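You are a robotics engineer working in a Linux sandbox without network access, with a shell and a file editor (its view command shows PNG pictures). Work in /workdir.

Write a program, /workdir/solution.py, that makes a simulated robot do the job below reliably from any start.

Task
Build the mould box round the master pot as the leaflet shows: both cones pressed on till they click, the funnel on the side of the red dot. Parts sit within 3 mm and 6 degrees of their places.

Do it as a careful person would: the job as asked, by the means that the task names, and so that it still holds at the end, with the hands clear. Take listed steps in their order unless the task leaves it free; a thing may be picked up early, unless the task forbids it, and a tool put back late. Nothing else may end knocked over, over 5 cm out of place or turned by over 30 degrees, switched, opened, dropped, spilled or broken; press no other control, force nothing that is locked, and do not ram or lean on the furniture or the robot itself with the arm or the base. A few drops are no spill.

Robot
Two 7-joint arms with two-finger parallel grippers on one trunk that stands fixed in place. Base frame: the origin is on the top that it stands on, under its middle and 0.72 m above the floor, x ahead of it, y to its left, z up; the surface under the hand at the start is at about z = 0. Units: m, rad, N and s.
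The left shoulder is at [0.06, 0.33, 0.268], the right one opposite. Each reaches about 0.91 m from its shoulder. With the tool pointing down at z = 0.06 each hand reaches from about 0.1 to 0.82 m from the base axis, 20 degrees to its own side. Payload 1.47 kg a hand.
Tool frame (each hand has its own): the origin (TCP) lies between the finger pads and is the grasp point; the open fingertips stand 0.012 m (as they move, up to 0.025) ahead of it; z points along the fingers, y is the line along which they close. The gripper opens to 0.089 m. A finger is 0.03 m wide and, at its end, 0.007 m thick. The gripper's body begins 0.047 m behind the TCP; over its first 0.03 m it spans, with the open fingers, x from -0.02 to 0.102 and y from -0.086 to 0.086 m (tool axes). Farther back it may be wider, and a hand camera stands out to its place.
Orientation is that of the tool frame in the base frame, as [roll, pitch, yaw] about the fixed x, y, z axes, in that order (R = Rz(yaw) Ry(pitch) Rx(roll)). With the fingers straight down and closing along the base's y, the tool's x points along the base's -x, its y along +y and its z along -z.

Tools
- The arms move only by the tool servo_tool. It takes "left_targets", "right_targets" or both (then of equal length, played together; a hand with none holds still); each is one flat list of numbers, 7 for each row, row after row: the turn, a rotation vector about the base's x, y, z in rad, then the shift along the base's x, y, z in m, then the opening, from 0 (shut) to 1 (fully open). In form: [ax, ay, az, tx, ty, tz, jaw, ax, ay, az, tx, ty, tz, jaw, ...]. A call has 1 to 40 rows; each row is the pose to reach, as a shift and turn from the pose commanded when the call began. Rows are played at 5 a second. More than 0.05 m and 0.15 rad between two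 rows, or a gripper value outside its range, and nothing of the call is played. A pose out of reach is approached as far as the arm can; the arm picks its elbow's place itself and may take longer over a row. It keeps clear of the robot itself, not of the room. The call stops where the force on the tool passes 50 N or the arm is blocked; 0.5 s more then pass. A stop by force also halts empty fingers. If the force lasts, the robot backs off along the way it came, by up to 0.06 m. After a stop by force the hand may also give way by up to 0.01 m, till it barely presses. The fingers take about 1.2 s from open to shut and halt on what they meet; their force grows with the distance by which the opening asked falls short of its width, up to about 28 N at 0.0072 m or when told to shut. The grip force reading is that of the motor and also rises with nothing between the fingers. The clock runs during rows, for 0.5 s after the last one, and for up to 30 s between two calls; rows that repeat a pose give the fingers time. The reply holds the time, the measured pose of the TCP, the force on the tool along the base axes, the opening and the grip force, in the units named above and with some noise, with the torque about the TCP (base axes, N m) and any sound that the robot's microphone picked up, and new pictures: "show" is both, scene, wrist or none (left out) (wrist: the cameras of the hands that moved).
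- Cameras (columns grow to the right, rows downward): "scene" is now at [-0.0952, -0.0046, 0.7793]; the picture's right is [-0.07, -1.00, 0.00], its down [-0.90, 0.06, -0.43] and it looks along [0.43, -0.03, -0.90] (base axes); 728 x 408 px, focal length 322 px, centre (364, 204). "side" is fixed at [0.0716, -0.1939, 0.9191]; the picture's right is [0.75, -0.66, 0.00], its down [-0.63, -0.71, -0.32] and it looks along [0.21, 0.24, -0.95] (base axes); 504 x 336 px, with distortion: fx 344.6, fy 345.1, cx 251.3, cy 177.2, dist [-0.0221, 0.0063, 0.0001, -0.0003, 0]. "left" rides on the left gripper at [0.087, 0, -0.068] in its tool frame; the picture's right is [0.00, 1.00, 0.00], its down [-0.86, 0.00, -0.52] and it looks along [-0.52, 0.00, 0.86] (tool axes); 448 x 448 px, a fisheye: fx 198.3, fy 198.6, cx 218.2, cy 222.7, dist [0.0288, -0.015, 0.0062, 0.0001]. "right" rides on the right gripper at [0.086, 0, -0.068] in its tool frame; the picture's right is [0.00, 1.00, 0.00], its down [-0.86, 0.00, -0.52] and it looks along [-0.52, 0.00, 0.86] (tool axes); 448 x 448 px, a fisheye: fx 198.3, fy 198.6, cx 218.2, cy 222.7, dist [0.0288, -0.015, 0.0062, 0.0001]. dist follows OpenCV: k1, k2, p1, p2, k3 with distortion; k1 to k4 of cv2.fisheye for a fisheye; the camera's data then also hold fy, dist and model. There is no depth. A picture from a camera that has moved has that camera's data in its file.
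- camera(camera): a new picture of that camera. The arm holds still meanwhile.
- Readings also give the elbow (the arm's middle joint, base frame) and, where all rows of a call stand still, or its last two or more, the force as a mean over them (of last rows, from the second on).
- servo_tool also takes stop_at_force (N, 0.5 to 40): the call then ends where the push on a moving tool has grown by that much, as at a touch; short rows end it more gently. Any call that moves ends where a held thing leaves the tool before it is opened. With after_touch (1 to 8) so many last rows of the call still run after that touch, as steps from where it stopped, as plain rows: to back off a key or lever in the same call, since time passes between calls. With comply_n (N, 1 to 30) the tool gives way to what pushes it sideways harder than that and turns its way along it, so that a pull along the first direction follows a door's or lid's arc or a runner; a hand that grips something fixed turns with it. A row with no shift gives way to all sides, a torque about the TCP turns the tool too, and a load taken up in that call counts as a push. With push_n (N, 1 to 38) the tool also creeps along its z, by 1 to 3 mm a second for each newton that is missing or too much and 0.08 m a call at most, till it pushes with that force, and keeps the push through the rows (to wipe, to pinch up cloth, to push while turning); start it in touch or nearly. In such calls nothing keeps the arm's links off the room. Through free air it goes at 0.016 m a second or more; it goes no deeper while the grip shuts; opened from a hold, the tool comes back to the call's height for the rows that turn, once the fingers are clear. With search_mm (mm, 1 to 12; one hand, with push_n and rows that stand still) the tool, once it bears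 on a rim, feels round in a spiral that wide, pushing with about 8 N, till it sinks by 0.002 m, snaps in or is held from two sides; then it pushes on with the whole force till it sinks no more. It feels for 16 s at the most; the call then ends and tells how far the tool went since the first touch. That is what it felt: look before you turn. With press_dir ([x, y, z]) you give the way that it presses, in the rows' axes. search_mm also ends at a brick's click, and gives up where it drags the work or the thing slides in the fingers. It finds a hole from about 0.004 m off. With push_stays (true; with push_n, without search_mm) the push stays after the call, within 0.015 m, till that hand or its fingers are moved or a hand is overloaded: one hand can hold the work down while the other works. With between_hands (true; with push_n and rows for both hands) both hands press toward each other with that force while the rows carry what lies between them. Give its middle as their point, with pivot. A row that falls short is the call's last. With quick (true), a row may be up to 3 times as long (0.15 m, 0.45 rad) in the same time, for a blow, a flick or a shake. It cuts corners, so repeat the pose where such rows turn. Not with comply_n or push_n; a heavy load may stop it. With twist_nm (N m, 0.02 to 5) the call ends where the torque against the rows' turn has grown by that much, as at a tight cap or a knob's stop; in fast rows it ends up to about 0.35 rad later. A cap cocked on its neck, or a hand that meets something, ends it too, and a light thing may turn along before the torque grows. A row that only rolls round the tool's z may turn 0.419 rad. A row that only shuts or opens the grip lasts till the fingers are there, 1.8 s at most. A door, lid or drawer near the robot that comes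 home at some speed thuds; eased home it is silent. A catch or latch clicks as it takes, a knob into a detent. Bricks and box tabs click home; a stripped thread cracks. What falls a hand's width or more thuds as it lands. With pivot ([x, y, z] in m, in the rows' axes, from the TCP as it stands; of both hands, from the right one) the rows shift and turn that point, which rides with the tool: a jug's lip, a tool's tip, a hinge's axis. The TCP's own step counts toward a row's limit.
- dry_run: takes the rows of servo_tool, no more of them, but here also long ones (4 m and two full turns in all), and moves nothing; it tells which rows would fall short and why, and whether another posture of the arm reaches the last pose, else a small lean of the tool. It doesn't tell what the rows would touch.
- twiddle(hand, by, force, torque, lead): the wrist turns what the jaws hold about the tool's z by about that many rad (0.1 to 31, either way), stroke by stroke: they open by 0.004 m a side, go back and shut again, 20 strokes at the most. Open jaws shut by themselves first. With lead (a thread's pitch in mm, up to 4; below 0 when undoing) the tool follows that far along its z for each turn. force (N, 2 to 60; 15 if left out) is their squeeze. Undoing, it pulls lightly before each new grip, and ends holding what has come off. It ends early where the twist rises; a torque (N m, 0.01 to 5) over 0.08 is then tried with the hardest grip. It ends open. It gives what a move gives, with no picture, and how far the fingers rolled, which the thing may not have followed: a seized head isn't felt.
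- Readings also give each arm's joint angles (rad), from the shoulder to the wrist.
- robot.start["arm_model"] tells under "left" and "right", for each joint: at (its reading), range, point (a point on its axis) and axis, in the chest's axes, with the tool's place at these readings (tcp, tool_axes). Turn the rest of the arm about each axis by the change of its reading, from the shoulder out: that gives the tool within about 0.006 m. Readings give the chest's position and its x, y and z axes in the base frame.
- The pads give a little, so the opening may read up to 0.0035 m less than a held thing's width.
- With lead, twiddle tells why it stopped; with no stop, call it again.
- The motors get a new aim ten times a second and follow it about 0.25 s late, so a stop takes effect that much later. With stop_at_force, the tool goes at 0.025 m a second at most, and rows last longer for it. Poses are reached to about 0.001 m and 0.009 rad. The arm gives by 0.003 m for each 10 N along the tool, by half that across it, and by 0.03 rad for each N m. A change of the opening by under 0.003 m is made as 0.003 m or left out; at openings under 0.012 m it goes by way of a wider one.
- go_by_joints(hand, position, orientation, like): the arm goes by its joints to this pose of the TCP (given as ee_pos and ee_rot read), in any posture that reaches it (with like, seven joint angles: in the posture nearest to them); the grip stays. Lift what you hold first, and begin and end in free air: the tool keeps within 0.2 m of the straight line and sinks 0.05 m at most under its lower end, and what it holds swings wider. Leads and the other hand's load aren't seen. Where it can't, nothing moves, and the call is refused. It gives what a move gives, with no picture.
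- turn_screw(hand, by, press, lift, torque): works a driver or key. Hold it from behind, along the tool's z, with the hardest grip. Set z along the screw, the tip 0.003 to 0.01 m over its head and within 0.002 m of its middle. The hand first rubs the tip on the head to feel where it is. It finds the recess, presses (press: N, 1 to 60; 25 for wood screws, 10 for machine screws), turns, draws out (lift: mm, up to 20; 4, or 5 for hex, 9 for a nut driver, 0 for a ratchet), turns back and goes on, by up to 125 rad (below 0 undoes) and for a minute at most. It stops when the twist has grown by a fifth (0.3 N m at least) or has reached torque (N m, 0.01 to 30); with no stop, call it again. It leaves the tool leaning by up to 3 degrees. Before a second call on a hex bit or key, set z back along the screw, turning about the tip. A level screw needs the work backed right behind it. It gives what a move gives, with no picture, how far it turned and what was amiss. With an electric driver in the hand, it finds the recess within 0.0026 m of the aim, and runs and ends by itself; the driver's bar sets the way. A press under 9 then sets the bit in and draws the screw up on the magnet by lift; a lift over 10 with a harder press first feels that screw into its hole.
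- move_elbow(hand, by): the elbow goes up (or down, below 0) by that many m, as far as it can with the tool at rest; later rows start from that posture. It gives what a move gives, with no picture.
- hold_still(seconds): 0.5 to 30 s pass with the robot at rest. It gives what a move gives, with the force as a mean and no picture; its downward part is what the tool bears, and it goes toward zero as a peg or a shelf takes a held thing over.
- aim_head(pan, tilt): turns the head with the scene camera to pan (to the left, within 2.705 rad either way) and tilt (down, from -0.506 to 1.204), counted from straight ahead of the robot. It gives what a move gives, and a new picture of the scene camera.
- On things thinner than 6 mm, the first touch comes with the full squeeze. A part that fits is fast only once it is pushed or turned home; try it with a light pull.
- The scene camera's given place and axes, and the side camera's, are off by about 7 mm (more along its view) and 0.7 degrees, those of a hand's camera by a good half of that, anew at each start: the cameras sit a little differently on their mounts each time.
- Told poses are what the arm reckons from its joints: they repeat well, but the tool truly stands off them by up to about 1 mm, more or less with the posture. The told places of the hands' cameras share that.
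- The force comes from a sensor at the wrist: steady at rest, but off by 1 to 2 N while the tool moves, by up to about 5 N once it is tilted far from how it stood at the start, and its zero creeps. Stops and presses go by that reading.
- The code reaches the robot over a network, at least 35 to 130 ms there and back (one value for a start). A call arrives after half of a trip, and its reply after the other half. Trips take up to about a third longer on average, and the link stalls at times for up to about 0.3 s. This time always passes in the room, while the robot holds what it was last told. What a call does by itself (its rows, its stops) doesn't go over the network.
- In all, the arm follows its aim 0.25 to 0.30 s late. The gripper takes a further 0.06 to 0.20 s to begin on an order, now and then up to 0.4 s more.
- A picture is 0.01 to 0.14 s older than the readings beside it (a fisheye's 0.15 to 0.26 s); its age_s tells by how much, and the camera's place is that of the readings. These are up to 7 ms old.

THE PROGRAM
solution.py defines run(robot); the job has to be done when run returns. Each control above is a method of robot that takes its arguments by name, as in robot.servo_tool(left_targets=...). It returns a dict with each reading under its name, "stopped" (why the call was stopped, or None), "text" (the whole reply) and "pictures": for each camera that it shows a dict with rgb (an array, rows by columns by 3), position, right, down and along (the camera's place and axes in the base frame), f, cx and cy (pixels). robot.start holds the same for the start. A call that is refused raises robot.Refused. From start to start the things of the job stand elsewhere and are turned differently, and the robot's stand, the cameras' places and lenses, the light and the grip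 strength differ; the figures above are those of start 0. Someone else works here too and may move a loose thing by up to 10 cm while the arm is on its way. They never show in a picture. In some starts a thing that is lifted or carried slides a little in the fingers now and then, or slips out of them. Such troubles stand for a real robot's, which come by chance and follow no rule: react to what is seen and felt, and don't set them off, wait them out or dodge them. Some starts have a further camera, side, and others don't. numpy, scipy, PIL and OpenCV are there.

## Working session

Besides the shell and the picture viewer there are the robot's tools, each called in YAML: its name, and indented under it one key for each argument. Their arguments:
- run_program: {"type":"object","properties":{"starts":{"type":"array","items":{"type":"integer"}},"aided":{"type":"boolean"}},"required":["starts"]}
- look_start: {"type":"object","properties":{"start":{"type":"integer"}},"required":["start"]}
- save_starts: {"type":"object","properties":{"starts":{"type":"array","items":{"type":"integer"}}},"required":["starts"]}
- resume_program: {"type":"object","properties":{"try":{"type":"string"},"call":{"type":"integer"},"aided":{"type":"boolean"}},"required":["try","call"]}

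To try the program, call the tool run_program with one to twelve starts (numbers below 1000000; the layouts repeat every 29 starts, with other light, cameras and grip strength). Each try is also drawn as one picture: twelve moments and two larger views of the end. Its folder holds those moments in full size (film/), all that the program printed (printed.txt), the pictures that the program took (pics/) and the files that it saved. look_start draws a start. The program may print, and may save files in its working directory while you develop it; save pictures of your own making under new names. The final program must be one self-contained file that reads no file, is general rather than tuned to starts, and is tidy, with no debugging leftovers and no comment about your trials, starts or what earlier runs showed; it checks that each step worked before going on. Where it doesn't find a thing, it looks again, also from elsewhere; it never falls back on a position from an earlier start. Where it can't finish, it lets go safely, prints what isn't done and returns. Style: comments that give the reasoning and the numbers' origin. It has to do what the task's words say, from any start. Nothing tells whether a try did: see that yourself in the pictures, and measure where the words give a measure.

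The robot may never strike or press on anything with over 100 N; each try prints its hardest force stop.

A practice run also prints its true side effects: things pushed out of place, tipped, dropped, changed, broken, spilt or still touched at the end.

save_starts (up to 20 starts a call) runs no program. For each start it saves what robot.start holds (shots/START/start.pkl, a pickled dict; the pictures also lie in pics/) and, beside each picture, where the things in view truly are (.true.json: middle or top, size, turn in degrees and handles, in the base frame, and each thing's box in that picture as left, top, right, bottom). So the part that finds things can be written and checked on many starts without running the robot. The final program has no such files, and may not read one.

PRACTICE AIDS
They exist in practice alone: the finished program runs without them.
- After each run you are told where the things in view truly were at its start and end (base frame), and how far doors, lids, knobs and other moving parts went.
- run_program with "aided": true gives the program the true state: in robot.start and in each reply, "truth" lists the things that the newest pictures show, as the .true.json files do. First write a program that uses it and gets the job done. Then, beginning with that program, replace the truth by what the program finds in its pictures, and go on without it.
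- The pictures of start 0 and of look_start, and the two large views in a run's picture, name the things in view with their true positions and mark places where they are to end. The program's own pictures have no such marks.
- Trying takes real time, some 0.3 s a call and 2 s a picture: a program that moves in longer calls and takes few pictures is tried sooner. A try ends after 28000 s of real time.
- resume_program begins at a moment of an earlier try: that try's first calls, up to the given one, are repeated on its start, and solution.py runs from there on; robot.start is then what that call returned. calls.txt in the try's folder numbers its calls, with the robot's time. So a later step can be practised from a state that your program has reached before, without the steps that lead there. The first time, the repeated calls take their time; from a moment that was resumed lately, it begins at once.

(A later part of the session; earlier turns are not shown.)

View /workdir/view/m.png

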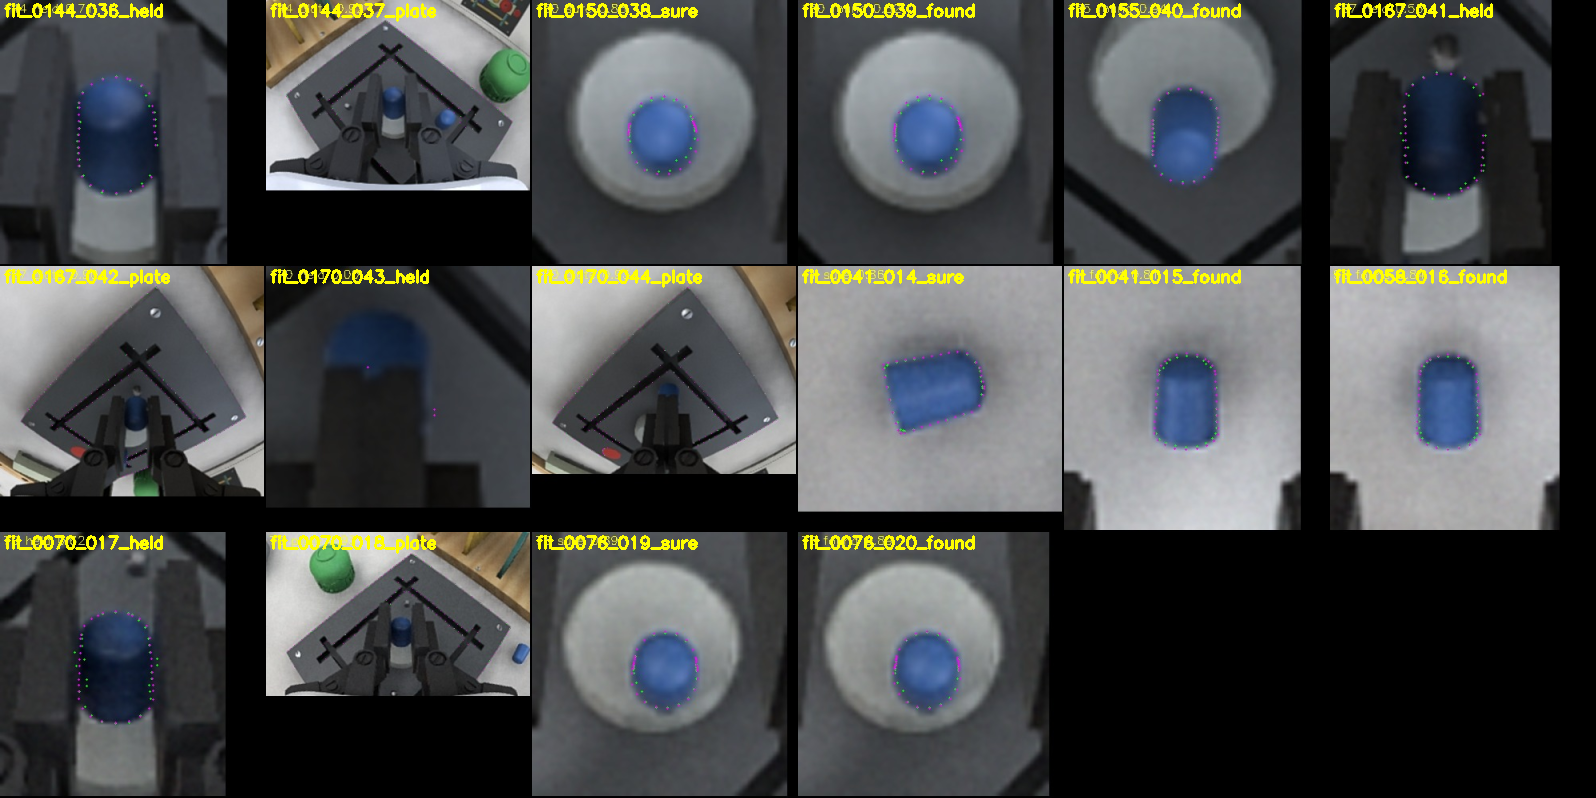

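```bash
cd /workdir && ls -la . src exp tools && wc -l src/* && cat build.sh && cat src/a_geometry.py
```

```text
.:
total 124
drwxr-xr-x 10 agent agent  4096 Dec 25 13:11 .
drwxr-xr-x 22 root  root   4096 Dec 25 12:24 ..
-rwxr-xr-x  1 agent agent   287 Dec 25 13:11 build.sh
drwxr-xr-x  2 agent agent  4096 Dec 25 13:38 exp
drwxr-xr-x  2 agent agent  4096 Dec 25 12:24 pics
drwxr-xr-x 23 agent agent  4096 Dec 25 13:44 runs
drwxr-xr-x 42 agent agent  4096 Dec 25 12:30 shots
-rw-r--r--  1 agent agent 80109 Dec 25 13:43 solution.py
drwxr-xr-x  2 agent agent  4096 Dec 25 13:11 src
drwxr-xr-x  3 agent agent  4096 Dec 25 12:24 start0
drwxr-xr-x  2 agent agent  4096 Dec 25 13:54 tools
drwxr-xr-x  2 agent agent  4096 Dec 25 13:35 view

exp:
total 32
drwxr-xr-x  2 agent agent 4096 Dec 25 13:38 .
drwxr-xr-x 10 agent agent 4096 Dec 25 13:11 ..
-rw-r--r--  1 agent agent  158 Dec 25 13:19 e1.py
-rw-r--r--  1 agent agent  945 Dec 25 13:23 e2.py
-rw-r--r--  1 agent agent 1538 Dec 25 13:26 e3.py
-rw-r--r--  1 agent agent 1479 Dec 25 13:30 e4.py
-rw-r--r--  1 agent agent  215 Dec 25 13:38 e5.py
-rw-r--r--  1 agent agent  108 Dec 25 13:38 full.py

src:
total 100
drwxr-xr-x  2 agent agent  4096 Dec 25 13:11 .
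drwxr-xr-x 10 agent agent  4096 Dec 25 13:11 ..
-rw-r--r--  1 agent agent 14554 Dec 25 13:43 a_geometry.py
-rw-r--r--  1 agent agent 20873 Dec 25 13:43 b_vision.py
-rw-r--r--  1 agent agent  7232 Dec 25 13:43 c_arm.py
-rw-r--r--  1 agent agent  6631 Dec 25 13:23 c_bench.py
-rw-r--r--  1 agent agent 15952 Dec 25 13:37 d_hands.py
-rw-r--r--  1 agent agent  8967 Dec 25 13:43 e_job.py
-rw-r--r--  1 agent agent  5792 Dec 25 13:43 z_debug.py

tools:
total 88
drwxr-xr-x  2 agent agent 4096 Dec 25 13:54 .
drwxr-xr-x 10 agent agent 4096 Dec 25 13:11 ..
-rw-r--r--  1 agent agent 1650 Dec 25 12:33 cam.py
-rw-r--r--  1 agent agent 1158 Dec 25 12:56 draw.py
-rw-r--r--  1 agent agent 1151 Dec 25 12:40 edge.py
-rw-r--r--  1 agent agent 1832 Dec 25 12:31 exlib.py
-rw-r--r--  1 agent agent 2908 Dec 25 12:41 fitplate.py
-rwxr-xr-x  1 agent agent  153 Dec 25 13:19 last.sh
-rw-r--r--  1 agent agent 1516 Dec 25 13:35 ld.py
-rwxr-xr-x  1 agent agent  468 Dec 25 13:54 lg.sh
-rw-r--r--  1 agent agent  785 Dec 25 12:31 mont.py
-rw-r--r--  1 agent agent 1449 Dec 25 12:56 t_cal.py
-rw-r--r--  1 agent agent 2261 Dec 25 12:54 t_col.py
-rw-r--r--  1 agent agent  358 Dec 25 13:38 t_ct.py
-rw-r--r--  1 agent agent 1941 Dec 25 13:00 t_det.py
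-rw-r--r--  1 agent agent  976 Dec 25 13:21 t_finger.py
-rw-r--r--  1 agent agent 1138 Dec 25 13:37 t_held.py
-rw-r--r--  1 agent agent 1864 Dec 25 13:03 t_lens.py
-rw-r--r--  1 agent agent  642 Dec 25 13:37 t_pin.py
-rw-r--r--  1 agent agent 3292 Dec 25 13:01 t_prof.py
-rw-r--r--  1 agent agent  943 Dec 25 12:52 t_survey.py
-rw-r--r--  1 agent agent  236 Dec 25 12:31 truth.py
  337 src/a_geometry.py
  400 src/b_vision.py
  154 src/c_arm.py
  124 src/c_bench.py
  308 src/d_hands.py
  186 src/e_job.py
  124 src/z_debug.py
 1633 total
#!/bin/bash
# dev build keeps lines tagged #DBG; "final" strips them
cd /workdir
if [ "$1" = final ]; then cat src/[a-e]_*.py | grep -v '#DBG' > solution.py
else cat src/[a-e]_*.py src/z_debug.py $1 > solution.py; fi
python -c "import ast;ast.parse(open('/workdir/solution.py').read())"
"""Build the mould box round the master pot, in the leaflet's order.

    cones -> pot -> long walls -> short walls -> bridge -> weight pin -> funnel

The scene camera gives a rough map.  Everything precise comes from the hand cameras:
the known outlines of the parts are fitted to the edges in their pictures.  Just before
a part is put in, the held part and its seat are measured in one and the same picture,
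so errors of the arm and of the camera's mount cancel.  The last millimetres are felt.

Poses are 4 x 4 matrices.  Lengths are in metres, except outlines, which are given in
millimetres.  The parts' measures were taken from calibrated pictures of the kit.
"""
import itertools
from collections import namedtuple

import cv2
import numpy as np
from scipy.ndimage import gaussian_filter1d
from scipy.spatial import cKDTree
from scipy.spatial.transform import Rotation

MM = 1e-3
DEG = np.pi / 180
UP = np.array([0.0, 0.0, 1.0])
FINGERS_DOWN = np.diag([1.0, -1, -1, 1])


# --------------------------------------------------------------------------- poses

def frame(shift=(0, 0, 0), turn=(0, 0, 0)):
    """A pose from a shift and a rotation vector."""
    pose = np.eye(4)
    pose[:3, :3] = cv2.Rodrigues(np.array(turn, float))[0]
    pose[:3, 3] = shift
    return pose


def spot(x=0.0, y=0.0, z=0.0, yaw=0.0):
    return frame((x, y, z), (0, 0, yaw))


def inverse(pose):
    return np.linalg.inv(pose)


def carry(pose, points):
    return points @ pose[:3, :3].T + pose[:3, 3]


def shifted(pose, shift):
    return frame(shift) @ pose


def raised(pose, height):
    return shifted(pose, UP * height)


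def turned(pose, turn, about):
    """The pose turned by a rotation vector (base axes) about a point."""
    return frame(about, turn) @ shifted(pose, -np.asarray(about))


def turn_between(start, end):
    return Rotation.from_matrix(end[:3, :3] @ start[:3, :3].T).as_rotvec()


def norm(vector):
    return np.linalg.norm(vector, axis=-1)


def unit(vector):
    return vector / (norm(vector)[..., None] + 1e-12)


def wrap(angle):
    return (angle + np.pi) % (2 * np.pi) - np.pi


def azimuth(vector):
    return np.arctan2(vector[1], vector[0])


def level(angle):
    return np.array([np.cos(angle), np.sin(angle), 0.0])


def lean_of(pose):
    """The angle between a part's own z axis and the vertical."""
    return np.arccos(np.clip(pose[2, 2], -1, 1))


def tool_pose(position, heading, tilt=0.0):
    """Fingers down and the camera toward `heading`; a positive tilt lifts the camera's side."""
    return spot(*position, heading) @ frame(turn=(0, -tilt, 0)) @ FINGERS_DOWN


def between(start, end, share):
    pose = frame(turn=turn_between(start, end) * share) @ start
    pose[:3, 3] = start[:3, 3] + (end[:3, 3] - start[:3, 3]) * share
    return pose


def apart(first, second):
    """The distance and the angle between two poses."""
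    return np.array([norm(first[:3, 3] - second[:3, 3]), norm(turn_between(first, second))])


def box_span(origin, rays, low, high):
    """Where rays enter and leave an axis-aligned box (they miss it if enter > leave)."""
    rays = np.where(np.abs(rays) < 1e-9, 1e-9, rays)
    first, second = (low - origin) / rays, (high - origin) / rays
    return np.minimum(first, second).max(-1), np.maximum(first, second).min(-1)


# --------------------------------------------------------------------------- shapes

class Shape:
    """An anticlockwise outline in the x-z plane, either extruded along y or spun round z.

    The origin is the middle of the bottom.  `tint` names the colour channel in which
    the shape stands out; `marks` are further edges on its top, as (channel, points,
    tangents, outward directions).
    """

    def __init__(self, half_outline, tint, thickness=None, marks=()):
        half = np.array(half_outline, float) * MM
        self.outline = np.vstack([half, half[::-1] * [-1, 1]])
        self.tint, self.marks, self.spun = tint, marks, thickness is None
        width = half[:, 0].max()
        self.depth = width if self.spun else thickness * MM / 2
        self.low = np.array([-width, -self.depth, half[:, 1].min()])
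        self.high = np.array([width, self.depth, half[:, 1].max()])
        self.box = np.array([[self.low, self.high]])
        self.middle = (self.low + self.high) / 2
        self.radius = norm(self.high - self.middle)
        self.sides = np.roll(self.outline, -1, 0) - self.outline
        self.normals = unit(self.sides[:, ::-1] * [1, -1])
        self.ridges = self._spun_ridges(len(half)) if self.spun else self._extruded_ridges()
        self.skin = self._skin()

    def _spun_ridges(self, count):
        rows = []
        for i in range(count):
            radius, height = self.outline[i]
            for angle in np.linspace(0, 2 * np.pi, max(12, int(radius * 2400)), endpoint=False):
                out = level(angle)
                faces = [out * n[0] + UP * n[1] for n in (self.normals[i - 1], self.normals[i])]
                if self._convex(i):
                    rows.append([out * radius + UP * height, np.cross(UP, out), *faces])
        return np.array(rows)

    def _extruded_ridges(self):
        rows, across = [], np.array([0.0, 1.0, 0.0])

        def lift(flat):
            return np.array([flat[0], 0.0, flat[1]])

        for i, corner in enumerate(self.outline):
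            side, face = lift(self.sides[i]), lift(self.normals[i])
            for share in spread(norm(side), 5 * MM):
                for sign in (-1, 1):
                    point = lift(corner) + side * share + across * sign * self.depth
                    rows.append([point, unit(side), face, across * sign])
            if self._convex(i):
                # A wall's ends are only 6 mm wide but tell where it is lengthwise: sample densely.
                for share in spread(2 * self.depth, max(self.depth / 6, 1.2 * MM)):
                    point = lift(corner) + across * (2 * share - 1) * (self.depth - 0.8 * MM)
                    rows.append([point, across, lift(self.normals[i - 1]), face])
        return np.array(rows)

    def _convex(self, i):
        return self.sides[i - 1] @ self.normals[i] > 0

    def _skin(self):
        """Points on the surface, 5 mm apart (10 on large things): the shape as an obstacle."""
        pitch = 5 * MM if self.radius < 0.125 else 10 * MM
        counts = np.ceil((self.high - self.low) / pitch).astype(int) + 1
        axes = [np.linspace(*span) for span in zip(self.low, self.high, counts)]
        grid = np.stack(np.meshgrid(*axes), -1).reshape(-1, 3)
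        gap = self.distance(grid)
        return np.vstack([grid[(gap < 1e-6) & (gap > -0.8 * pitch)], self.ridges[:, 0]])

    def distance(self, points):
        """Signed distance of points (in the shape's frame) from its surface."""
        first = np.hypot(points[..., 0], points[..., 1]) if self.spun else points[..., 0]
        offset = np.stack([first, points[..., 2]], -1)[..., None, :] - self.outline
        share = np.clip((offset * self.sides).sum(-1) / (self.sides ** 2).sum(-1), 0, 1)
        gap = norm(offset - share[..., None] * self.sides).min(-1)
        rise = np.where(self.sides[:, 1] == 0, 1e-12, self.sides[:, 1])
        along = offset[..., 1] / rise
        passed = (offset[..., 1] > 0) != (offset[..., 1] > self.sides[:, 1])
        inside = (passed & (offset[..., 0] < along * self.sides[:, 0])).sum(-1) % 2 == 1
        gap = np.where(inside, -gap, gap)
        return gap if self.spun else np.maximum(gap, np.abs(points[..., 1]) - self.depth)

    def edges(self, eye, creases=False):
        """The edges seen from `eye`, as a list like `marks`: silhouette, marks, creases."""
        point, tangent, first, second = self.ridges.transpose(1, 0, 2)
        facing = [((eye - point) * face).sum(1) > 0 for face in (first, second)]
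        ridges = np.stack([point, tangent, unit(first + second)], 1)
        rim = list(ridges[facing[0] != facing[1]])
        if self.spun:
            rim += self._flanks(eye)
        found = [(self.tint, *np.array(rim).transpose(1, 0, 2))]
        found += [mark for mark in self.marks if eye[2] > mark[1][0, 2]]
        if creases:
            chosen = facing[0] & facing[1] & (np.abs(tangent[:, 1]) > 0.9)
            found.append(("crease", *ridges[chosen].transpose(1, 0, 2)))
        return found

    def _flanks(self, eye):
        """The lines along which the sight grazes each cone-shaped section."""
        rows = []
        for i in range(len(self.outline) // 2 - 1):
            (radius, height), side, face = self.outline[i], self.sides[i], self.normals[i]
            if face[0] < 0.05:
                continue
            cosine = (radius - face[1] * (eye[2] - height) / face[0]) / (norm(eye[:2]) + 1e-9)
            for sign in (-1, 1) if abs(cosine) < 1 else ():
                out = level(azimuth(eye) + sign * np.arccos(cosine))
                slope = out * side[0] + UP * side[1]
                for share in spread(norm(side), 2 * MM):
                    rows.append([out * radius + UP * height + slope * share, unit(slope),
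                                 out * face[0] + UP * face[1]])
        return rows

    def blocks(self, eye, points, beyond=False):
        """Which sight lines from the eye to the points (or on beyond them) meet the shape."""
        rays = points - eye
        enter, leave = box_span(eye, rays, self.low, self.high)
        enter = np.maximum(enter, 1.0 if beyond else 0.0)
        leave = leave if beyond else np.minimum(leave, 1.0)
        hit = enter < leave
        if hit.any():
            steps = np.linspace(enter[hit], leave[hit], 14, axis=1)[:, 1:-1, None]
            hit[hit] = (self.distance(eye + steps * rays[hit, None]) < 0).any(1)
        return hit


def spread(length, spacing):
    """Evenly spread shares of a length, clear of its ends."""
    count = max(1, int(round(length / spacing)))
    return (np.arange(count) + 0.5) / count


def disc_mark(tint, x, z, radius):
    out = np.array([level(a) for a in np.linspace(0, 2 * np.pi, 24, endpoint=False)])
    return tint, (np.array([x, 0, z]) + radius * out) * MM, np.cross(UP, out), out


def groove_marks():
    """The upper edges of the four grooves (6.5 mm wide) between their crossings."""
    rows = []
    for along, across, offset, reach in (((1, 0, 0), (0, 1, 0), 44, 46), ((0, 1, 0), (1, 0, 0), 53, 37)):
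        along, across = np.array(along, float), np.array(across, float)
        for side, edge in itertools.product((-1, 1), repeat=2):
            for step in [*np.linspace(-reach, reach, 14), -reach - 17, reach + 17]:
                point = along * step + across * (side * offset + edge * 3.25) + UP * 16
                rows.append([point * MM, along, across * edge])
    return ("dark", *np.array(rows).transpose(1, 0, 2))


# The plate's x axis points at the red dot, the bridge's at the funnel's hole.
PLATE = Shape([(95, 0), (95, 16)], "dark", 150, [groove_marks(), disc_mark("red", 77.5, 16, 11)])
BOSS = Shape([(22.5, 16), (21, 26)], None)
PEG = Shape([(2.5, 0), (2.5, 7.5)], None)
RACK = Shape([(85, 0), (85, 16)], "wood", 194)
HOLDER = Shape([(55, 0), (55, 19)], "wood", 30)
COLUMN = Shape([(50, 0), (50, 400)], None)      # the trunk, or an arm's pedestal
CONE = Shape([(7.9, 0), (6.7, 17.2), (5, 19), (2.4, 20)], "blue")
POT = Shape([(25.3, 0), (25.3, 32), (23.1, 39), (17.7, 44), (11.5, 45.5), (11.5, 48)], "green")
LONG_WALL = Shape([(70, 0), (70, 84), (58, 84), (56.5, 80), (56.5, 42), (49.5, 42), (49.5, 80), (48, 84)],
                  "yellow", 6)
SHORT_WALL = Shape([(40.5, 0), (40.5, 42), (47.5, 42), (47.5, 0), (61, 0), (61, 84), (18, 84), (18, 76)],
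                   "teal", 6)
BRIDGE = Shape([(57, 8), (57, 0), (64, 0), (64, 24)], "sage", 34,
               [disc_mark("dark", 0, 24, 4.4), disc_mark("dark", 36, 24, 7.3)])
PIN = Shape([(2, 0), (3.3, 1.5), (3.3, 40), (10, 40), (10, 59), (9, 60)], "brass")
FUNNEL = Shape([(5.3, 0), (6.4, 1.5), (6.4, 12), (9.3, 12), (20, 29.5), (20, 42)], "red")

WALLS = (LONG_WALL, SHORT_WALL)

PLATE_TOP = 16 * MM
RED_DOT = np.array([77.5, 0, 16]) * MM
BOSS_TOP = 26.5 * MM
PEGS = (spot(36 * MM, 27 * MM, PLATE_TOP), spot(-36 * MM, -27 * MM, PLATE_TOP))

# The walls stand 55 mm apart in the rack, 4 mm above the table, the long ones first.
RACK_SLOTS = [(shape, spot(0, y * MM, 4 * MM)) for shape, y in
              ((LONG_WALL, -82.5), (LONG_WALL, -27.5), (SHORT_WALL, 27.5), (SHORT_WALL, 82.5))]


# --------------------------------------------------------------------------- the gripper

FULL_OPENING = 0.0887
FINGER_WIDTH = 0.030
AMPLE = 0.02        # more clearance than this makes no difference


def tip_ahead(opening):
    """How far the fingertips stand ahead of the TCP; the linkage swings them on an arc."""
    return np.interp(opening, [0, 0.013, 0.027, 0.04, 0.053, 0.071, 0.089],
                     [0.0243, 0.0247, 0.0246, 0.0236, 0.0219, 0.018, 0.012])


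def gripper_boxes(opening):
    """The gripper as boxes (low corner, high corner) in the tool frame; the pads come first."""
    tip, pad = tip_ahead(opening) / MM, opening / 2 / MM
    boxes = []
    for (x, y, z) in (((-15, 15), (pad, pad + 7), (tip - 20, tip)),            # pad
                      ((-15, 15), (pad, pad + 12), (tip - 45, tip - 19)),      # finger
                      ((-15, 15), (pad, pad + 26), (-50, tip - 42)),           # its hinge
                      ((-8, 8), (pad, min(pad + 48, 86)), (-85, tip - 58))):   # knuckle
        boxes += [(x, y, z), (x, (-y[1], -y[0]), z)]
    boxes += [((-23, 33), (-53, 53), (-85, -47)),       # body
              ((-38, 38), (-53, 53), (-160, -85)),
              ((-58, -35), (-20, 20), (-125, -85)),     # block on its back
              ((30, 108), (-18, 18), (-130, -47)),      # camera and bracket
              ((-48, 48), (-48, 48), (-290, -160))]     # wrist
    return np.array(boxes, float).transpose(0, 2, 1) * MM


def clearances(pose, boxes, obstacles):
    """Each box's least distance from obstacle points (negative: inside), up to AMPLE."""
    points = carry(inverse(pose), obstacles)
    near = ((points > boxes[:, 0].min(0) - AMPLE) & (points < boxes[:, 1].max(0) + AMPLE)).all(1)
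    return box_distances(boxes, points[near, None]).min(0, initial=AMPLE)


def box_distances(boxes, points):
    outside = np.maximum(boxes[:, 0] - points, points - boxes[:, 1])
    return norm(np.maximum(outside, 0)) + np.minimum(outside.max(-1), 0)


def lowest_points(pose, boxes):
    """The height of each box's lowest corner."""
    return pose[2, 3] + (boxes * pose[2, :3]).min(1).sum(1)
```

```bash
cd /workdir && cat src/b_vision.py
```

```text
# --------------------------------------------------------------------------- pictures

# Channels, as weights of red, green and blue; they are linear across a blurred edge.  Where
# the weights add up to zero they ignore grey things and shadows.  The pale bridge needs a
# share of brightness too, to stand out from the yellow walls.
CHANNELS = {"blue": (-0.5, -0.5, 1), "green": (-0.5, 1, -0.5), "red": (1, -0.5, -0.5),
            "yellow": (-0.5, 1, -0.5), "teal": (-1, 0.5, 0.5), "brass": (0.5, 0.5, -1),
            "sage": (-0.7, 1.7, -0.7), "wood": (0.7, 0, -0.7),
            "dark": (-1 / 3,) * 3, "crease": (1 / 3,) * 3}
# Colour classes after white balance: hue from, hue to (degrees), saturation from, to.
CLASSES = {"blue": (200, 240, 0.36, 1), "green": (100, 150, 0.33, 1), "red": (345, 372, 0.5, 1),
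           "yellow": (41, 60, 0.52, 1), "teal": (160, 198, 0.3, 1), "brass": (36, 54, 0.42, 1),
           "sage": (58, 112, 0.075, 0.3), "wood": (20, 36, 0.3, 0.72)}


class View:
    """A picture and its camera.  A hand's camera is placed by its `mount` on the tool."""

    def __init__(self, picture, tool=None, mount=None, opening=None):
        axes = np.stack([picture[key] for key in ("right", "down", "along")], 1)
        told = frame(picture["position"], Rotation.from_matrix(axes).as_rotvec())
        self.pose = told if tool is None else tool @ mount
        self.tool, self.opening = tool, opening
        self.focal = np.array([picture["f"], picture.get("fy", picture["f"])])
        self.centre = np.array([picture["cx"], picture["cy"]])
        self.bend = picture["dist"] if picture.get("model") == "fisheye" else None
        rgb = picture["rgb"].astype(np.float32)
        self.size = np.array(rgb.shape[1::-1])
        self.rgb = rgb * (190 / self._white(rgb)).astype(np.float32)
        self._channels, self._hsv = {}, None

    def _white(self, rgb):
        """The table is the brightest large surface, and grey: it gives the white balance."""
        pixels = rgb[:int(len(rgb) * 0.75):2, ::2].reshape(-1, 3)
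        pixels = pixels[np.ptp(pixels, axis=1) < 0.3 * pixels.max(1)]
        bright = pixels.mean(1)
        return np.median(pixels[bright >= 0.65 * np.percentile(bright, 93)], axis=0)

    @property
    def eye(self):
        return self.pose[:3, 3]

    def _stretch(self, angle):
        return 1 + sum(k * angle ** (2 * i + 2) for i, k in enumerate(self.bend))

    def pixels(self, points, pose=None):
        pose = self.pose if pose is None else pose
        local = (points - pose[:3, 3]) @ pose[:3, :3]
        if self.bend is None:
            scale = 1 / np.maximum(local[..., 2], 1e-6)
        else:
            radius = norm(local[..., :2]) + 1e-12
            angle = np.arctan2(radius, local[..., 2])
            scale = angle * self._stretch(angle) / radius
        return self.centre + self.focal * local[..., :2] * scale[..., None]

    def rays(self, pixels):
        flat = (pixels - self.centre) / self.focal
        radius = norm(flat)[..., None] + 1e-12
        if self.bend is None:
            angle = np.arctan(radius)
        else:
            angle = radius
            for _ in range(5):
                angle = radius / self._stretch(angle)
        return np.concatenate([flat / radius * np.sin(angle), np.cos(angle)], -1) @ self.pose[:3, :3].T

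    def on_level(self, pixels, height):
        """Where the pixels' rays meet a level plane."""
        rays = self.rays(pixels)
        return self.eye + rays * ((height - self.eye[2]) / np.minimum(rays[..., 2:], -1e-3))

    def shows(self, points):
        """Which points lie in the picture, and not behind the camera's own gripper."""
        pixels = self.pixels(points)
        inside = ((pixels > 2) & (pixels < self.size - 3)).all(-1)
        if self.bend is not None:
            inside &= norm(pixels - self.size / 2) < self.size[0] / 2 - 7
        if self.tool is not None:
            back = inverse(self.tool)
            eye = carry(back, self.eye)
            # The soft pads stand about a millimetre farther out than the reading says.
            boxes, margin = gripper_boxes(self.opening + 2 * MM)[:9], np.array([0.7, 0, 0.7]) * MM
            enter, leave = box_span(eye, (carry(back, points) - eye)[..., None, :],
                                    boxes[:, 0] - margin, boxes[:, 1] + margin)
            inside &= ~((enter < leave) & (enter < 1) & (leave > 0)).any(-1)
        return inside

    def channel(self, tint):
        if tint not in self._channels:
            self._channels[tint] = self.rgb @ np.float32(CHANNELS[tint])
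        return self._channels[tint]

    def mask(self, tint):
        """The pixels of a colour class."""
        if self._hsv is None:
            smooth = cv2.GaussianBlur(self.rgb, (0, 0), 0.7 if self.bend is None else 1.0)
            self._hsv = cv2.cvtColor(smooth, cv2.COLOR_RGB2HSV).transpose(2, 0, 1)
        hue, saturation, value = self._hsv
        first, last, least, most = CLASSES[tint]
        darkest = 80 if tint == "sage" else 30      # below that, grain makes up colours
        return (((hue - first) % 360 <= last - first) & (saturation >= least)
                & (saturation <= most) & (value > darkest))

    def sample(self, image, points):
        """An image's values at a 2-D array of points in space."""
        return sample(image, self.pixels(points))

    def blobs(self, tint, height, smallest, largest):
        """Patches of a colour whose area, seen square on, lies between two bounds (m^2).

        Each is returned as its pixels' points on the level of `height`.
        """
        mask = self.mask(tint).astype(np.uint8)
        mask = cv2.morphologyEx(mask, cv2.MORPH_CLOSE, np.ones((3, 3), np.uint8))
        count, labels, stats, centres = cv2.connectedComponentsWithStats(mask)
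        found = []
        for label in range(1, count):
            centre = self.on_level(centres[label], height)
            pixel = norm(np.cross(*(self.rays(centres[label] + np.eye(2)) - self.rays(centres[label]))))
            area = stats[label, cv2.CC_STAT_AREA] * pixel * norm(centre - self.eye) ** 2
            if smallest < area < largest and stats[label, cv2.CC_STAT_AREA] > 5:
                found.append(self.on_level(np.argwhere(labels == label)[:, ::-1], height))
        return found


def sample(image, pixels, smoothness=cv2.INTER_LINEAR):
    pixels = np.clip(pixels, -10, 2000).astype(np.float32)
    return cv2.remap(image.astype(np.float32, copy=False), pixels[..., 0], pixels[..., 1], smoothness,
                     borderMode=cv2.BORDER_REPLICATE)


# --------------------------------------------------------------------------- fitting outlines

def find_edges(view, tint, points, tangents, outward, reach):
    """Seek each model edge up to `reach` pixels across itself.

    Returns the pixels found, the directions of search and which edges were found.
    """
    pixels = view.pixels(points)
    along = unit(view.pixels(points + 1e-4 * tangents) - pixels)
    across = along[:, ::-1] * [1, -1]
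    across *= np.where(((view.pixels(points + 1e-4 * outward) - pixels) * across).sum(1) < 0, -1, 1)[:, None]
    steps = np.arange(-reach - 2, reach + 2.01, 0.5)
    line = pixels[:, None] + steps[:, None] * across[:, None]
    profile = np.mean([sample(view.channel(tint), line + k * along[:, None], cv2.INTER_CUBIC)
                       for k in (-1, 0, 1)], axis=0)
    # The channel falls on leaving the shape; at a crease either face may be the lighter.
    fall = -2 * gaussian_filter1d(profile, 1.5, axis=1, order=1)
    fall = np.abs(fall) if tint == "crease" else fall
    before, here, after = fall[:, 2:-4], fall[:, 3:-3], fall[:, 4:-2]
    merit = np.where((here >= before) & (here > after), here, 0) * np.exp(-0.7 * (steps[3:-3] / reach) ** 2)
    best = np.arange(len(points)), merit.argmax(1)
    before, here, after = before[best], here[best], after[best]
    offset = steps[3:-3][best[1]] + 0.25 * np.clip((before - after) / (before - 2 * here + after - 1e-9), -1, 1)
    return pixels + offset[:, None] * across, across, (merit[best] > 0) & (here > 1.8)


def seen_edges(view, shape, pose, others, reach, creases=False):
    """Match a shape's unhidden edges: (model points, pixels, directions, found, on the silhouette)."""
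    eye = carry(inverse(pose), view.eye)
    matches = []
    for kind, (tint, points, tangents, outward) in enumerate(shape.edges(eye, creases)):
        # Test a point just off the edge: it must be in sight, and for a silhouette
        # nothing of the same colour may lie behind it.
        aside = unit(np.cross(tangents, eye - points))
        aside *= np.sign((aside * outward).sum(1))[:, None]
        probe = points + (aside * norm(points - eye)[:, None] / 200 if kind == 0 else unit(eye - points) * MM)
        probe = carry(pose, probe)
        keep = view.shows(probe)
        if shape is PIN:        # only its head has a colour
            keep &= points[:, 2] > 39 * MM
        for other, place in [(shape, pose), *others]:
            if not keep.any():
                break
            back = inverse(place)
            origin, points_there = carry(back, view.eye), carry(back, probe[keep])
            slack = 0 if place is pose else 3 * MM      # what the shape stands on does not hide it
            hidden = other.blocks(origin, points_there + unit(origin - points_there) * slack)
            if kind == 0 and other.tint == tint:
                hidden |= other.blocks(origin, points_there, beyond=True)
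            keep[keep] = ~hidden
        if keep.any():
            turn = pose[:3, :3].T
            found = find_edges(view, tint, carry(pose, points[keep]), tangents[keep] @ turn, outward[keep] @ turn, reach)
            matches.append((points[keep], *found, np.full(keep.sum(), kind == 0)))
    return [np.concatenate(column) for column in zip(*matches)] if matches else None


class Fit:
    """Fit parameters so that shapes' edges lie on the pictures' edges.

    layout(x) lists (shape, pose) and lens(x), if given, is the camera's mount.
    `doubt` holds the parameters' standard deviations about zero, their prior value.
    Shading makes a silhouette look up to a pixel larger or smaller all round; this `swell`
    is fitted too, lest it be taken for distance.  The result has x, the first shape's
    pose, the `count` of edge points, and their `merit`, from 0 to 1 for a perfect match.
    """

    def __init__(self, views, layout, doubt, reaches, others=(), lens=None, creases=False):
        self.layout, self.lens, self.doubt = layout, lens, np.array(doubt, float)
        self.x, self.swell = np.zeros(len(doubt)), 0.0
        for reach in reaches:
            self.matches = self._match(views, others, reach, creases)
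            if not self.matches:
                break
            self.found, self.outer = (np.concatenate([match[k] for match in self.matches]) for k in (-2, -1))
            for _ in range(3):
                self._improve(max(0.35, reach / 4))
        self.pose = layout(self.x)[0][1]
        self.count = self.merit = 0
        if self.matches:
            self.count, self.merit = len(self.found), np.mean(self.found / (1 + (self._misses(self.x) / 0.5) ** 2))

    def _match(self, views, others, reach, creases):
        things, matches = self.layout(self.x), []
        for view in views:
            if self.lens:
                view.pose = view.tool @ self.lens(self.x)
            for i, thing in enumerate(things):
                match = seen_edges(view, *thing, [*others, *things[:i], *things[i + 1:]], reach, creases)
                if match:
                    matches.append((view, i, *match))
        return matches

    def _misses(self, x):
        things = self.layout(x)
        lens = self.lens(x) if self.lens else None
        return self.swell * self.outer + np.concatenate([
            ((view.pixels(carry(things[i][1], points), view.tool @ lens if self.lens else None) - pixels)
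             * across).sum(1) for view, i, points, pixels, across, *_ in self.matches])

    def _improve(self, scale):
        """One Gauss-Newton step with Cauchy weights; an edge counts as good to 0.5 pixels."""
        miss, doubt = self._misses(self.x), np.append(self.doubt, 0.25)
        slopes = [(self._misses(self.x + step) - miss) * 1e3 for step in np.diag(self.doubt) * 1e-3]
        slopes, state = np.stack([*slopes, self.outer * doubt[-1]], 1), np.append(self.x, self.swell)
        weight = self.found / (1 + (miss / scale) ** 2) / 0.5 ** 2
        normal = slopes.T @ (slopes * weight[:, None]) + np.eye(len(state))
        state -= doubt * np.linalg.solve(normal, slopes.T @ (weight * miss) + state / doubt)
        self.x, self.swell = state[:-1], state[-1]


def fit_free(views, shape, guess, shift, turn, reaches, others=(), axes=np.eye(3), **options):
    """Fit one shape that may be off its guess by `shift` along and `turn` about three axes."""
    middle = carry(guess, shape.middle)

    def layout(x):
        return [(shape, shifted(turned(guess, axes @ x[3:], middle), axes @ x[:3]))]

    doubt = np.maximum([*np.broadcast_to(shift, 3), *np.broadcast_to(turn, 3)], 1e-6)
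    return Fit(views, layout, doubt, reaches, others, **options)


# --------------------------------------------------------------------------- the rough map

def grid_on(origin, first, second, spans, pitch):
    """Points on a plane: rows run along `second`, columns along `first`."""
    columns, rows = (np.arange(low, high, pitch) for low, high in spans)
    return np.asarray(origin) + columns[None, :, None] * first + rows[:, None, None] * second


def best_match(image, template):
    _, score, _, corner = cv2.minMaxLoc(cv2.matchTemplate(image, template, cv2.TM_CCOEFF_NORMED))
    return score, corner[::-1]


def find_plate(view):
    """The plate's pose from its pattern on the table: dark, with a light boss and a red dot."""
    pitch = 4 * MM
    table = grid_on(UP * PLATE_TOP, level(0), level(np.pi / 2), ((-0.05, 0.8), (-0.7, 0.7)), pitch)
    image = np.dstack([np.minimum(-view.sample(view.channel("dark"), table), 170),
                       view.sample(view.channel("red"), table)])
    best = 0.55, None
    for yaw in np.arange(0, 360, 5) * DEG:
        x, y, _ = grid_on((0, 0, 0), level(-yaw), level(np.pi / 2 - yaw), ((-0.104, 0.105),) * 2, pitch).T
        dark = (np.abs(x) < PLATE.high[0]) & (np.abs(y) < PLATE.high[1]) & (np.hypot(x, y) > BOSS.depth)
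        template = np.dstack([170 - 110 * dark.T, 150 * (np.hypot(x - 77.5 * MM, y) < 11 * MM).T])
        score, (row, column) = best_match(image, template.astype(np.float32))
        if score > best[0]:
            best = score, spot(*table[row, column, :2] + 0.104, 0, yaw)
    return best[1]


def find_rack(view, plate):
    """The rack's pose: where its walls cover the yellow and the teal best."""
    masks = {shape: cv2.GaussianBlur(view.mask(shape.tint).astype(np.float32), (0, 0), 1.5)
             for shape in (LONG_WALL, SHORT_WALL)}
    face = grid_on((0, 0, 0), level(0), UP, ((-0.058, 0.06), (0.045, 0.085)), 0.0128).reshape(-1, 3)

    def cover(pose):
        return np.mean([view.sample(masks[shape], carry(pose @ slot, face)[None]) for shape, slot in RACK_SLOTS])

    guesses = [spot(*points.mean(0)[:2], 0, yaw) @ spot(y=-0.055)
               for points in view.blobs("teal", 0.06, 20e-4, 300e-4)
               for yaw in np.arange(0, 360, 15) * DEG if norm(points.mean(0) - plate[:3, 3]) < 0.45]
    if not guesses:
        return None
    best = max(guesses, key=cover)
    for step in np.repeat([0.02, 0.01, 0.005, 0.0025], 3):
        best = max((best @ spot(x * step, y * step, 0, yaw * step * 8)
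                    for x, y, yaw in itertools.product((0, -1, 1), repeat=3)), key=cover)
    return best if cover(best) > 0.5 else None


# The leaflet (420 x 295 mm) leans back by 30 degrees.  Its frame lies in the middle of its
# lower edge, with x pointing behind it.  Its drawings: mm to the right, mm up the sheet,
# half width, half height, darkness.
LEAFLET_UP = np.array([0.5, 0.0, 0.866])
LEAFLET_DRAWINGS = [(-102, 50, 42, 32, 0.7), (100, 47, 46, 37, 0.75), (-152, 220, 38, 24, 0.75),
                    *((right, 220, 38, 24, 0.45) for right in (-51, 50, 151)),
                    *((right, 125, 30, 24, 0.35) for right in (-152, -51, 50, 151))]
LEAFLET = Shape([(210, 0), (210, 295)], None, 4)
LEAFLET_SHEET = frame(turn=(0, 30 * DEG, 0)) @ spot(yaw=np.pi / 2)


def find_leaflet(view, plate):
    """The leaflet's pose: where its sheet would have to stand to show its drawings so."""
    pitch = 7 * MM
    right, up, _ = grid_on((0, 0, 0), level(0), level(np.pi / 2), ((-210, 211), (0, 260)), pitch / MM).T
    template = sum(dark * (np.hypot((right - x) / a, (up - y) / b) < 1) for x, y, a, b, dark in LEAFLET_DRAWINGS)
    template = cv2.GaussianBlur(template.T.astype(np.float32), (0, 0), 0.8)
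    darkness = cv2.GaussianBlur(view.channel("dark"), (0, 0), 1.2)
    best = 0.45, None
    for ahead, yaw in itertools.product(np.arange(0.08, 0.36, 0.005), np.arange(-15, 16, 2.5) * DEG):
        pose = spot(plate[0, 3] + ahead, plate[1, 3], 0, yaw)
        sheet = carry(pose, grid_on((0, 0, 0), level(-np.pi / 2), LEAFLET_UP, ((-0.45, 0.45), (0, 0.26)), pitch))
        score, (_, column) = best_match(view.sample(darkness, sheet), template)
        if score > best[0]:
            best = score, spot(*sheet[0, column + template.shape[1] // 2], yaw)
    return best[1]


# --------------------------------------------------------------------------- loose parts

# The ways in which a part can rest, as turns about its own x and y axes (degrees), the
# most likely first, and the bounds of the area of its colour (cm^2).
RESTS = {CONE: [(0, 95), (0, 0)], POT: [(0, 0), (0, 180), (0, 90)], PIN: [(0, 90)],
         FUNNEL: [(0, 0), (0, 65), (0, 180)], BRIDGE: [(0, 0), (180, 0), (90, 0), (-90, 0)],
         LONG_WALL: [(90, 0)], SHORT_WALL: [(90, 0)], HOLDER: [(0, 0)]}
AREAS = {CONE: (0.4, 8), POT: (8, 45), PIN: (0.5, 9), FUNNEL: (4.5, 25), BRIDGE: (14, 80),
         LONG_WALL: (40, 200), SHORT_WALL: (40, 200), HOLDER: (10, 70)}


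def colour_centre(shape):
    return UP * {PIN: 50 * MM, FUNNEL: 28 * MM}.get(shape, shape.middle[2])


def resting(shape, rest, yaw, floor=0.0):
    """The part at rest, with the centre of its colour above the origin."""
    pose = spot(yaw=yaw) @ frame(turn=(*np.array(rest) * DEG, 0)) @ frame(-colour_centre(shape))
    return raised(pose, floor - carry(pose, shape.ridges[:, 0])[:, 2].min())


def covers(view, shape, pose, blob):
    """The share of a blob's pixels that the shape accounts for."""
    back = inverse(pose)
    points = view.on_level(view.pixels(blob[::len(blob) // 150 + 1]), -0.001)
    return shape.blocks(carry(back, view.eye), carry(back, points)).mean()


def pin_direction(view, head):
    """Which way a lying pin's head points.  The steel shaft is as grey as the table, so its
    edges are faint, but it shows as a streak that is lighter or darker than both its sides."""
    def streak(yaw):
        strip = grid_on(head, level(yaw + np.pi / 2), -level(yaw), ((-0.007, 0.007), (0.014, 0.046)), 0.7 * MM)
        strip = view.sample(view.channel("crease"), strip)
        sides = np.array([strip[:, 5:-5] - strip[:, :-10], strip[:, 5:-5] - strip[:, 10:]])
        return max(np.sqrt(np.maximum((sign * sides).min(0), 0)).mean(0).max() for sign in (1, -1))

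    return max(np.arange(0, 360, 1.5) * DEG, key=streak)


def identify(view, shape, blob, floor, others):
    """Try each rest and each direction of a part on a blob; returns the best fit."""
    pixel = view.pixels(blob).mean(0)
    pixel_size = norm(blob.mean(0) - view.eye) / view.focal[0]
    reach = np.clip(0.3 * shape.radius / pixel_size, 3, 12)
    directions, doubt = np.arange(0, 360, 30) * DEG, 0.3
    if shape is PIN:
        directions, doubt = [pin_direction(view, view.on_level(pixel, floor + PIN.depth))], 0.01
    if not shape.spun:      # an oblong part lies along the blob's main axis
        main = azimuth(np.linalg.eigh(np.cov(blob[:, :2].T))[1][:, 1])
        directions = main + np.arange(0, 360, 180 if shape is BRIDGE else 90) * DEG

    def fit(guess, reaches):
        found = fit_free([view], shape, guess, (0.01, 0.01, 0), (0, 0, doubt), reaches, others)
        found.merit *= covers(view, shape, found.pose, blob) * (found.count > 8)
        return found

    fits = []
    for rest in RESTS[shape]:
        for yaw in [0] if shape.spun and rest[1] % 180 == 0 else directions:
            pose = resting(shape, rest, yaw, floor)
            centre = carry(pose, colour_centre(shape))
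            fits.append(fit(shifted(pose, view.on_level(pixel, centre[2]) - centre), [reach, 3]))
    fits.sort(key=lambda found: -found.merit)
    return max((fit(found.pose, [3, 2]) for found in fits[:4]), key=lambda found: found.merit)
```

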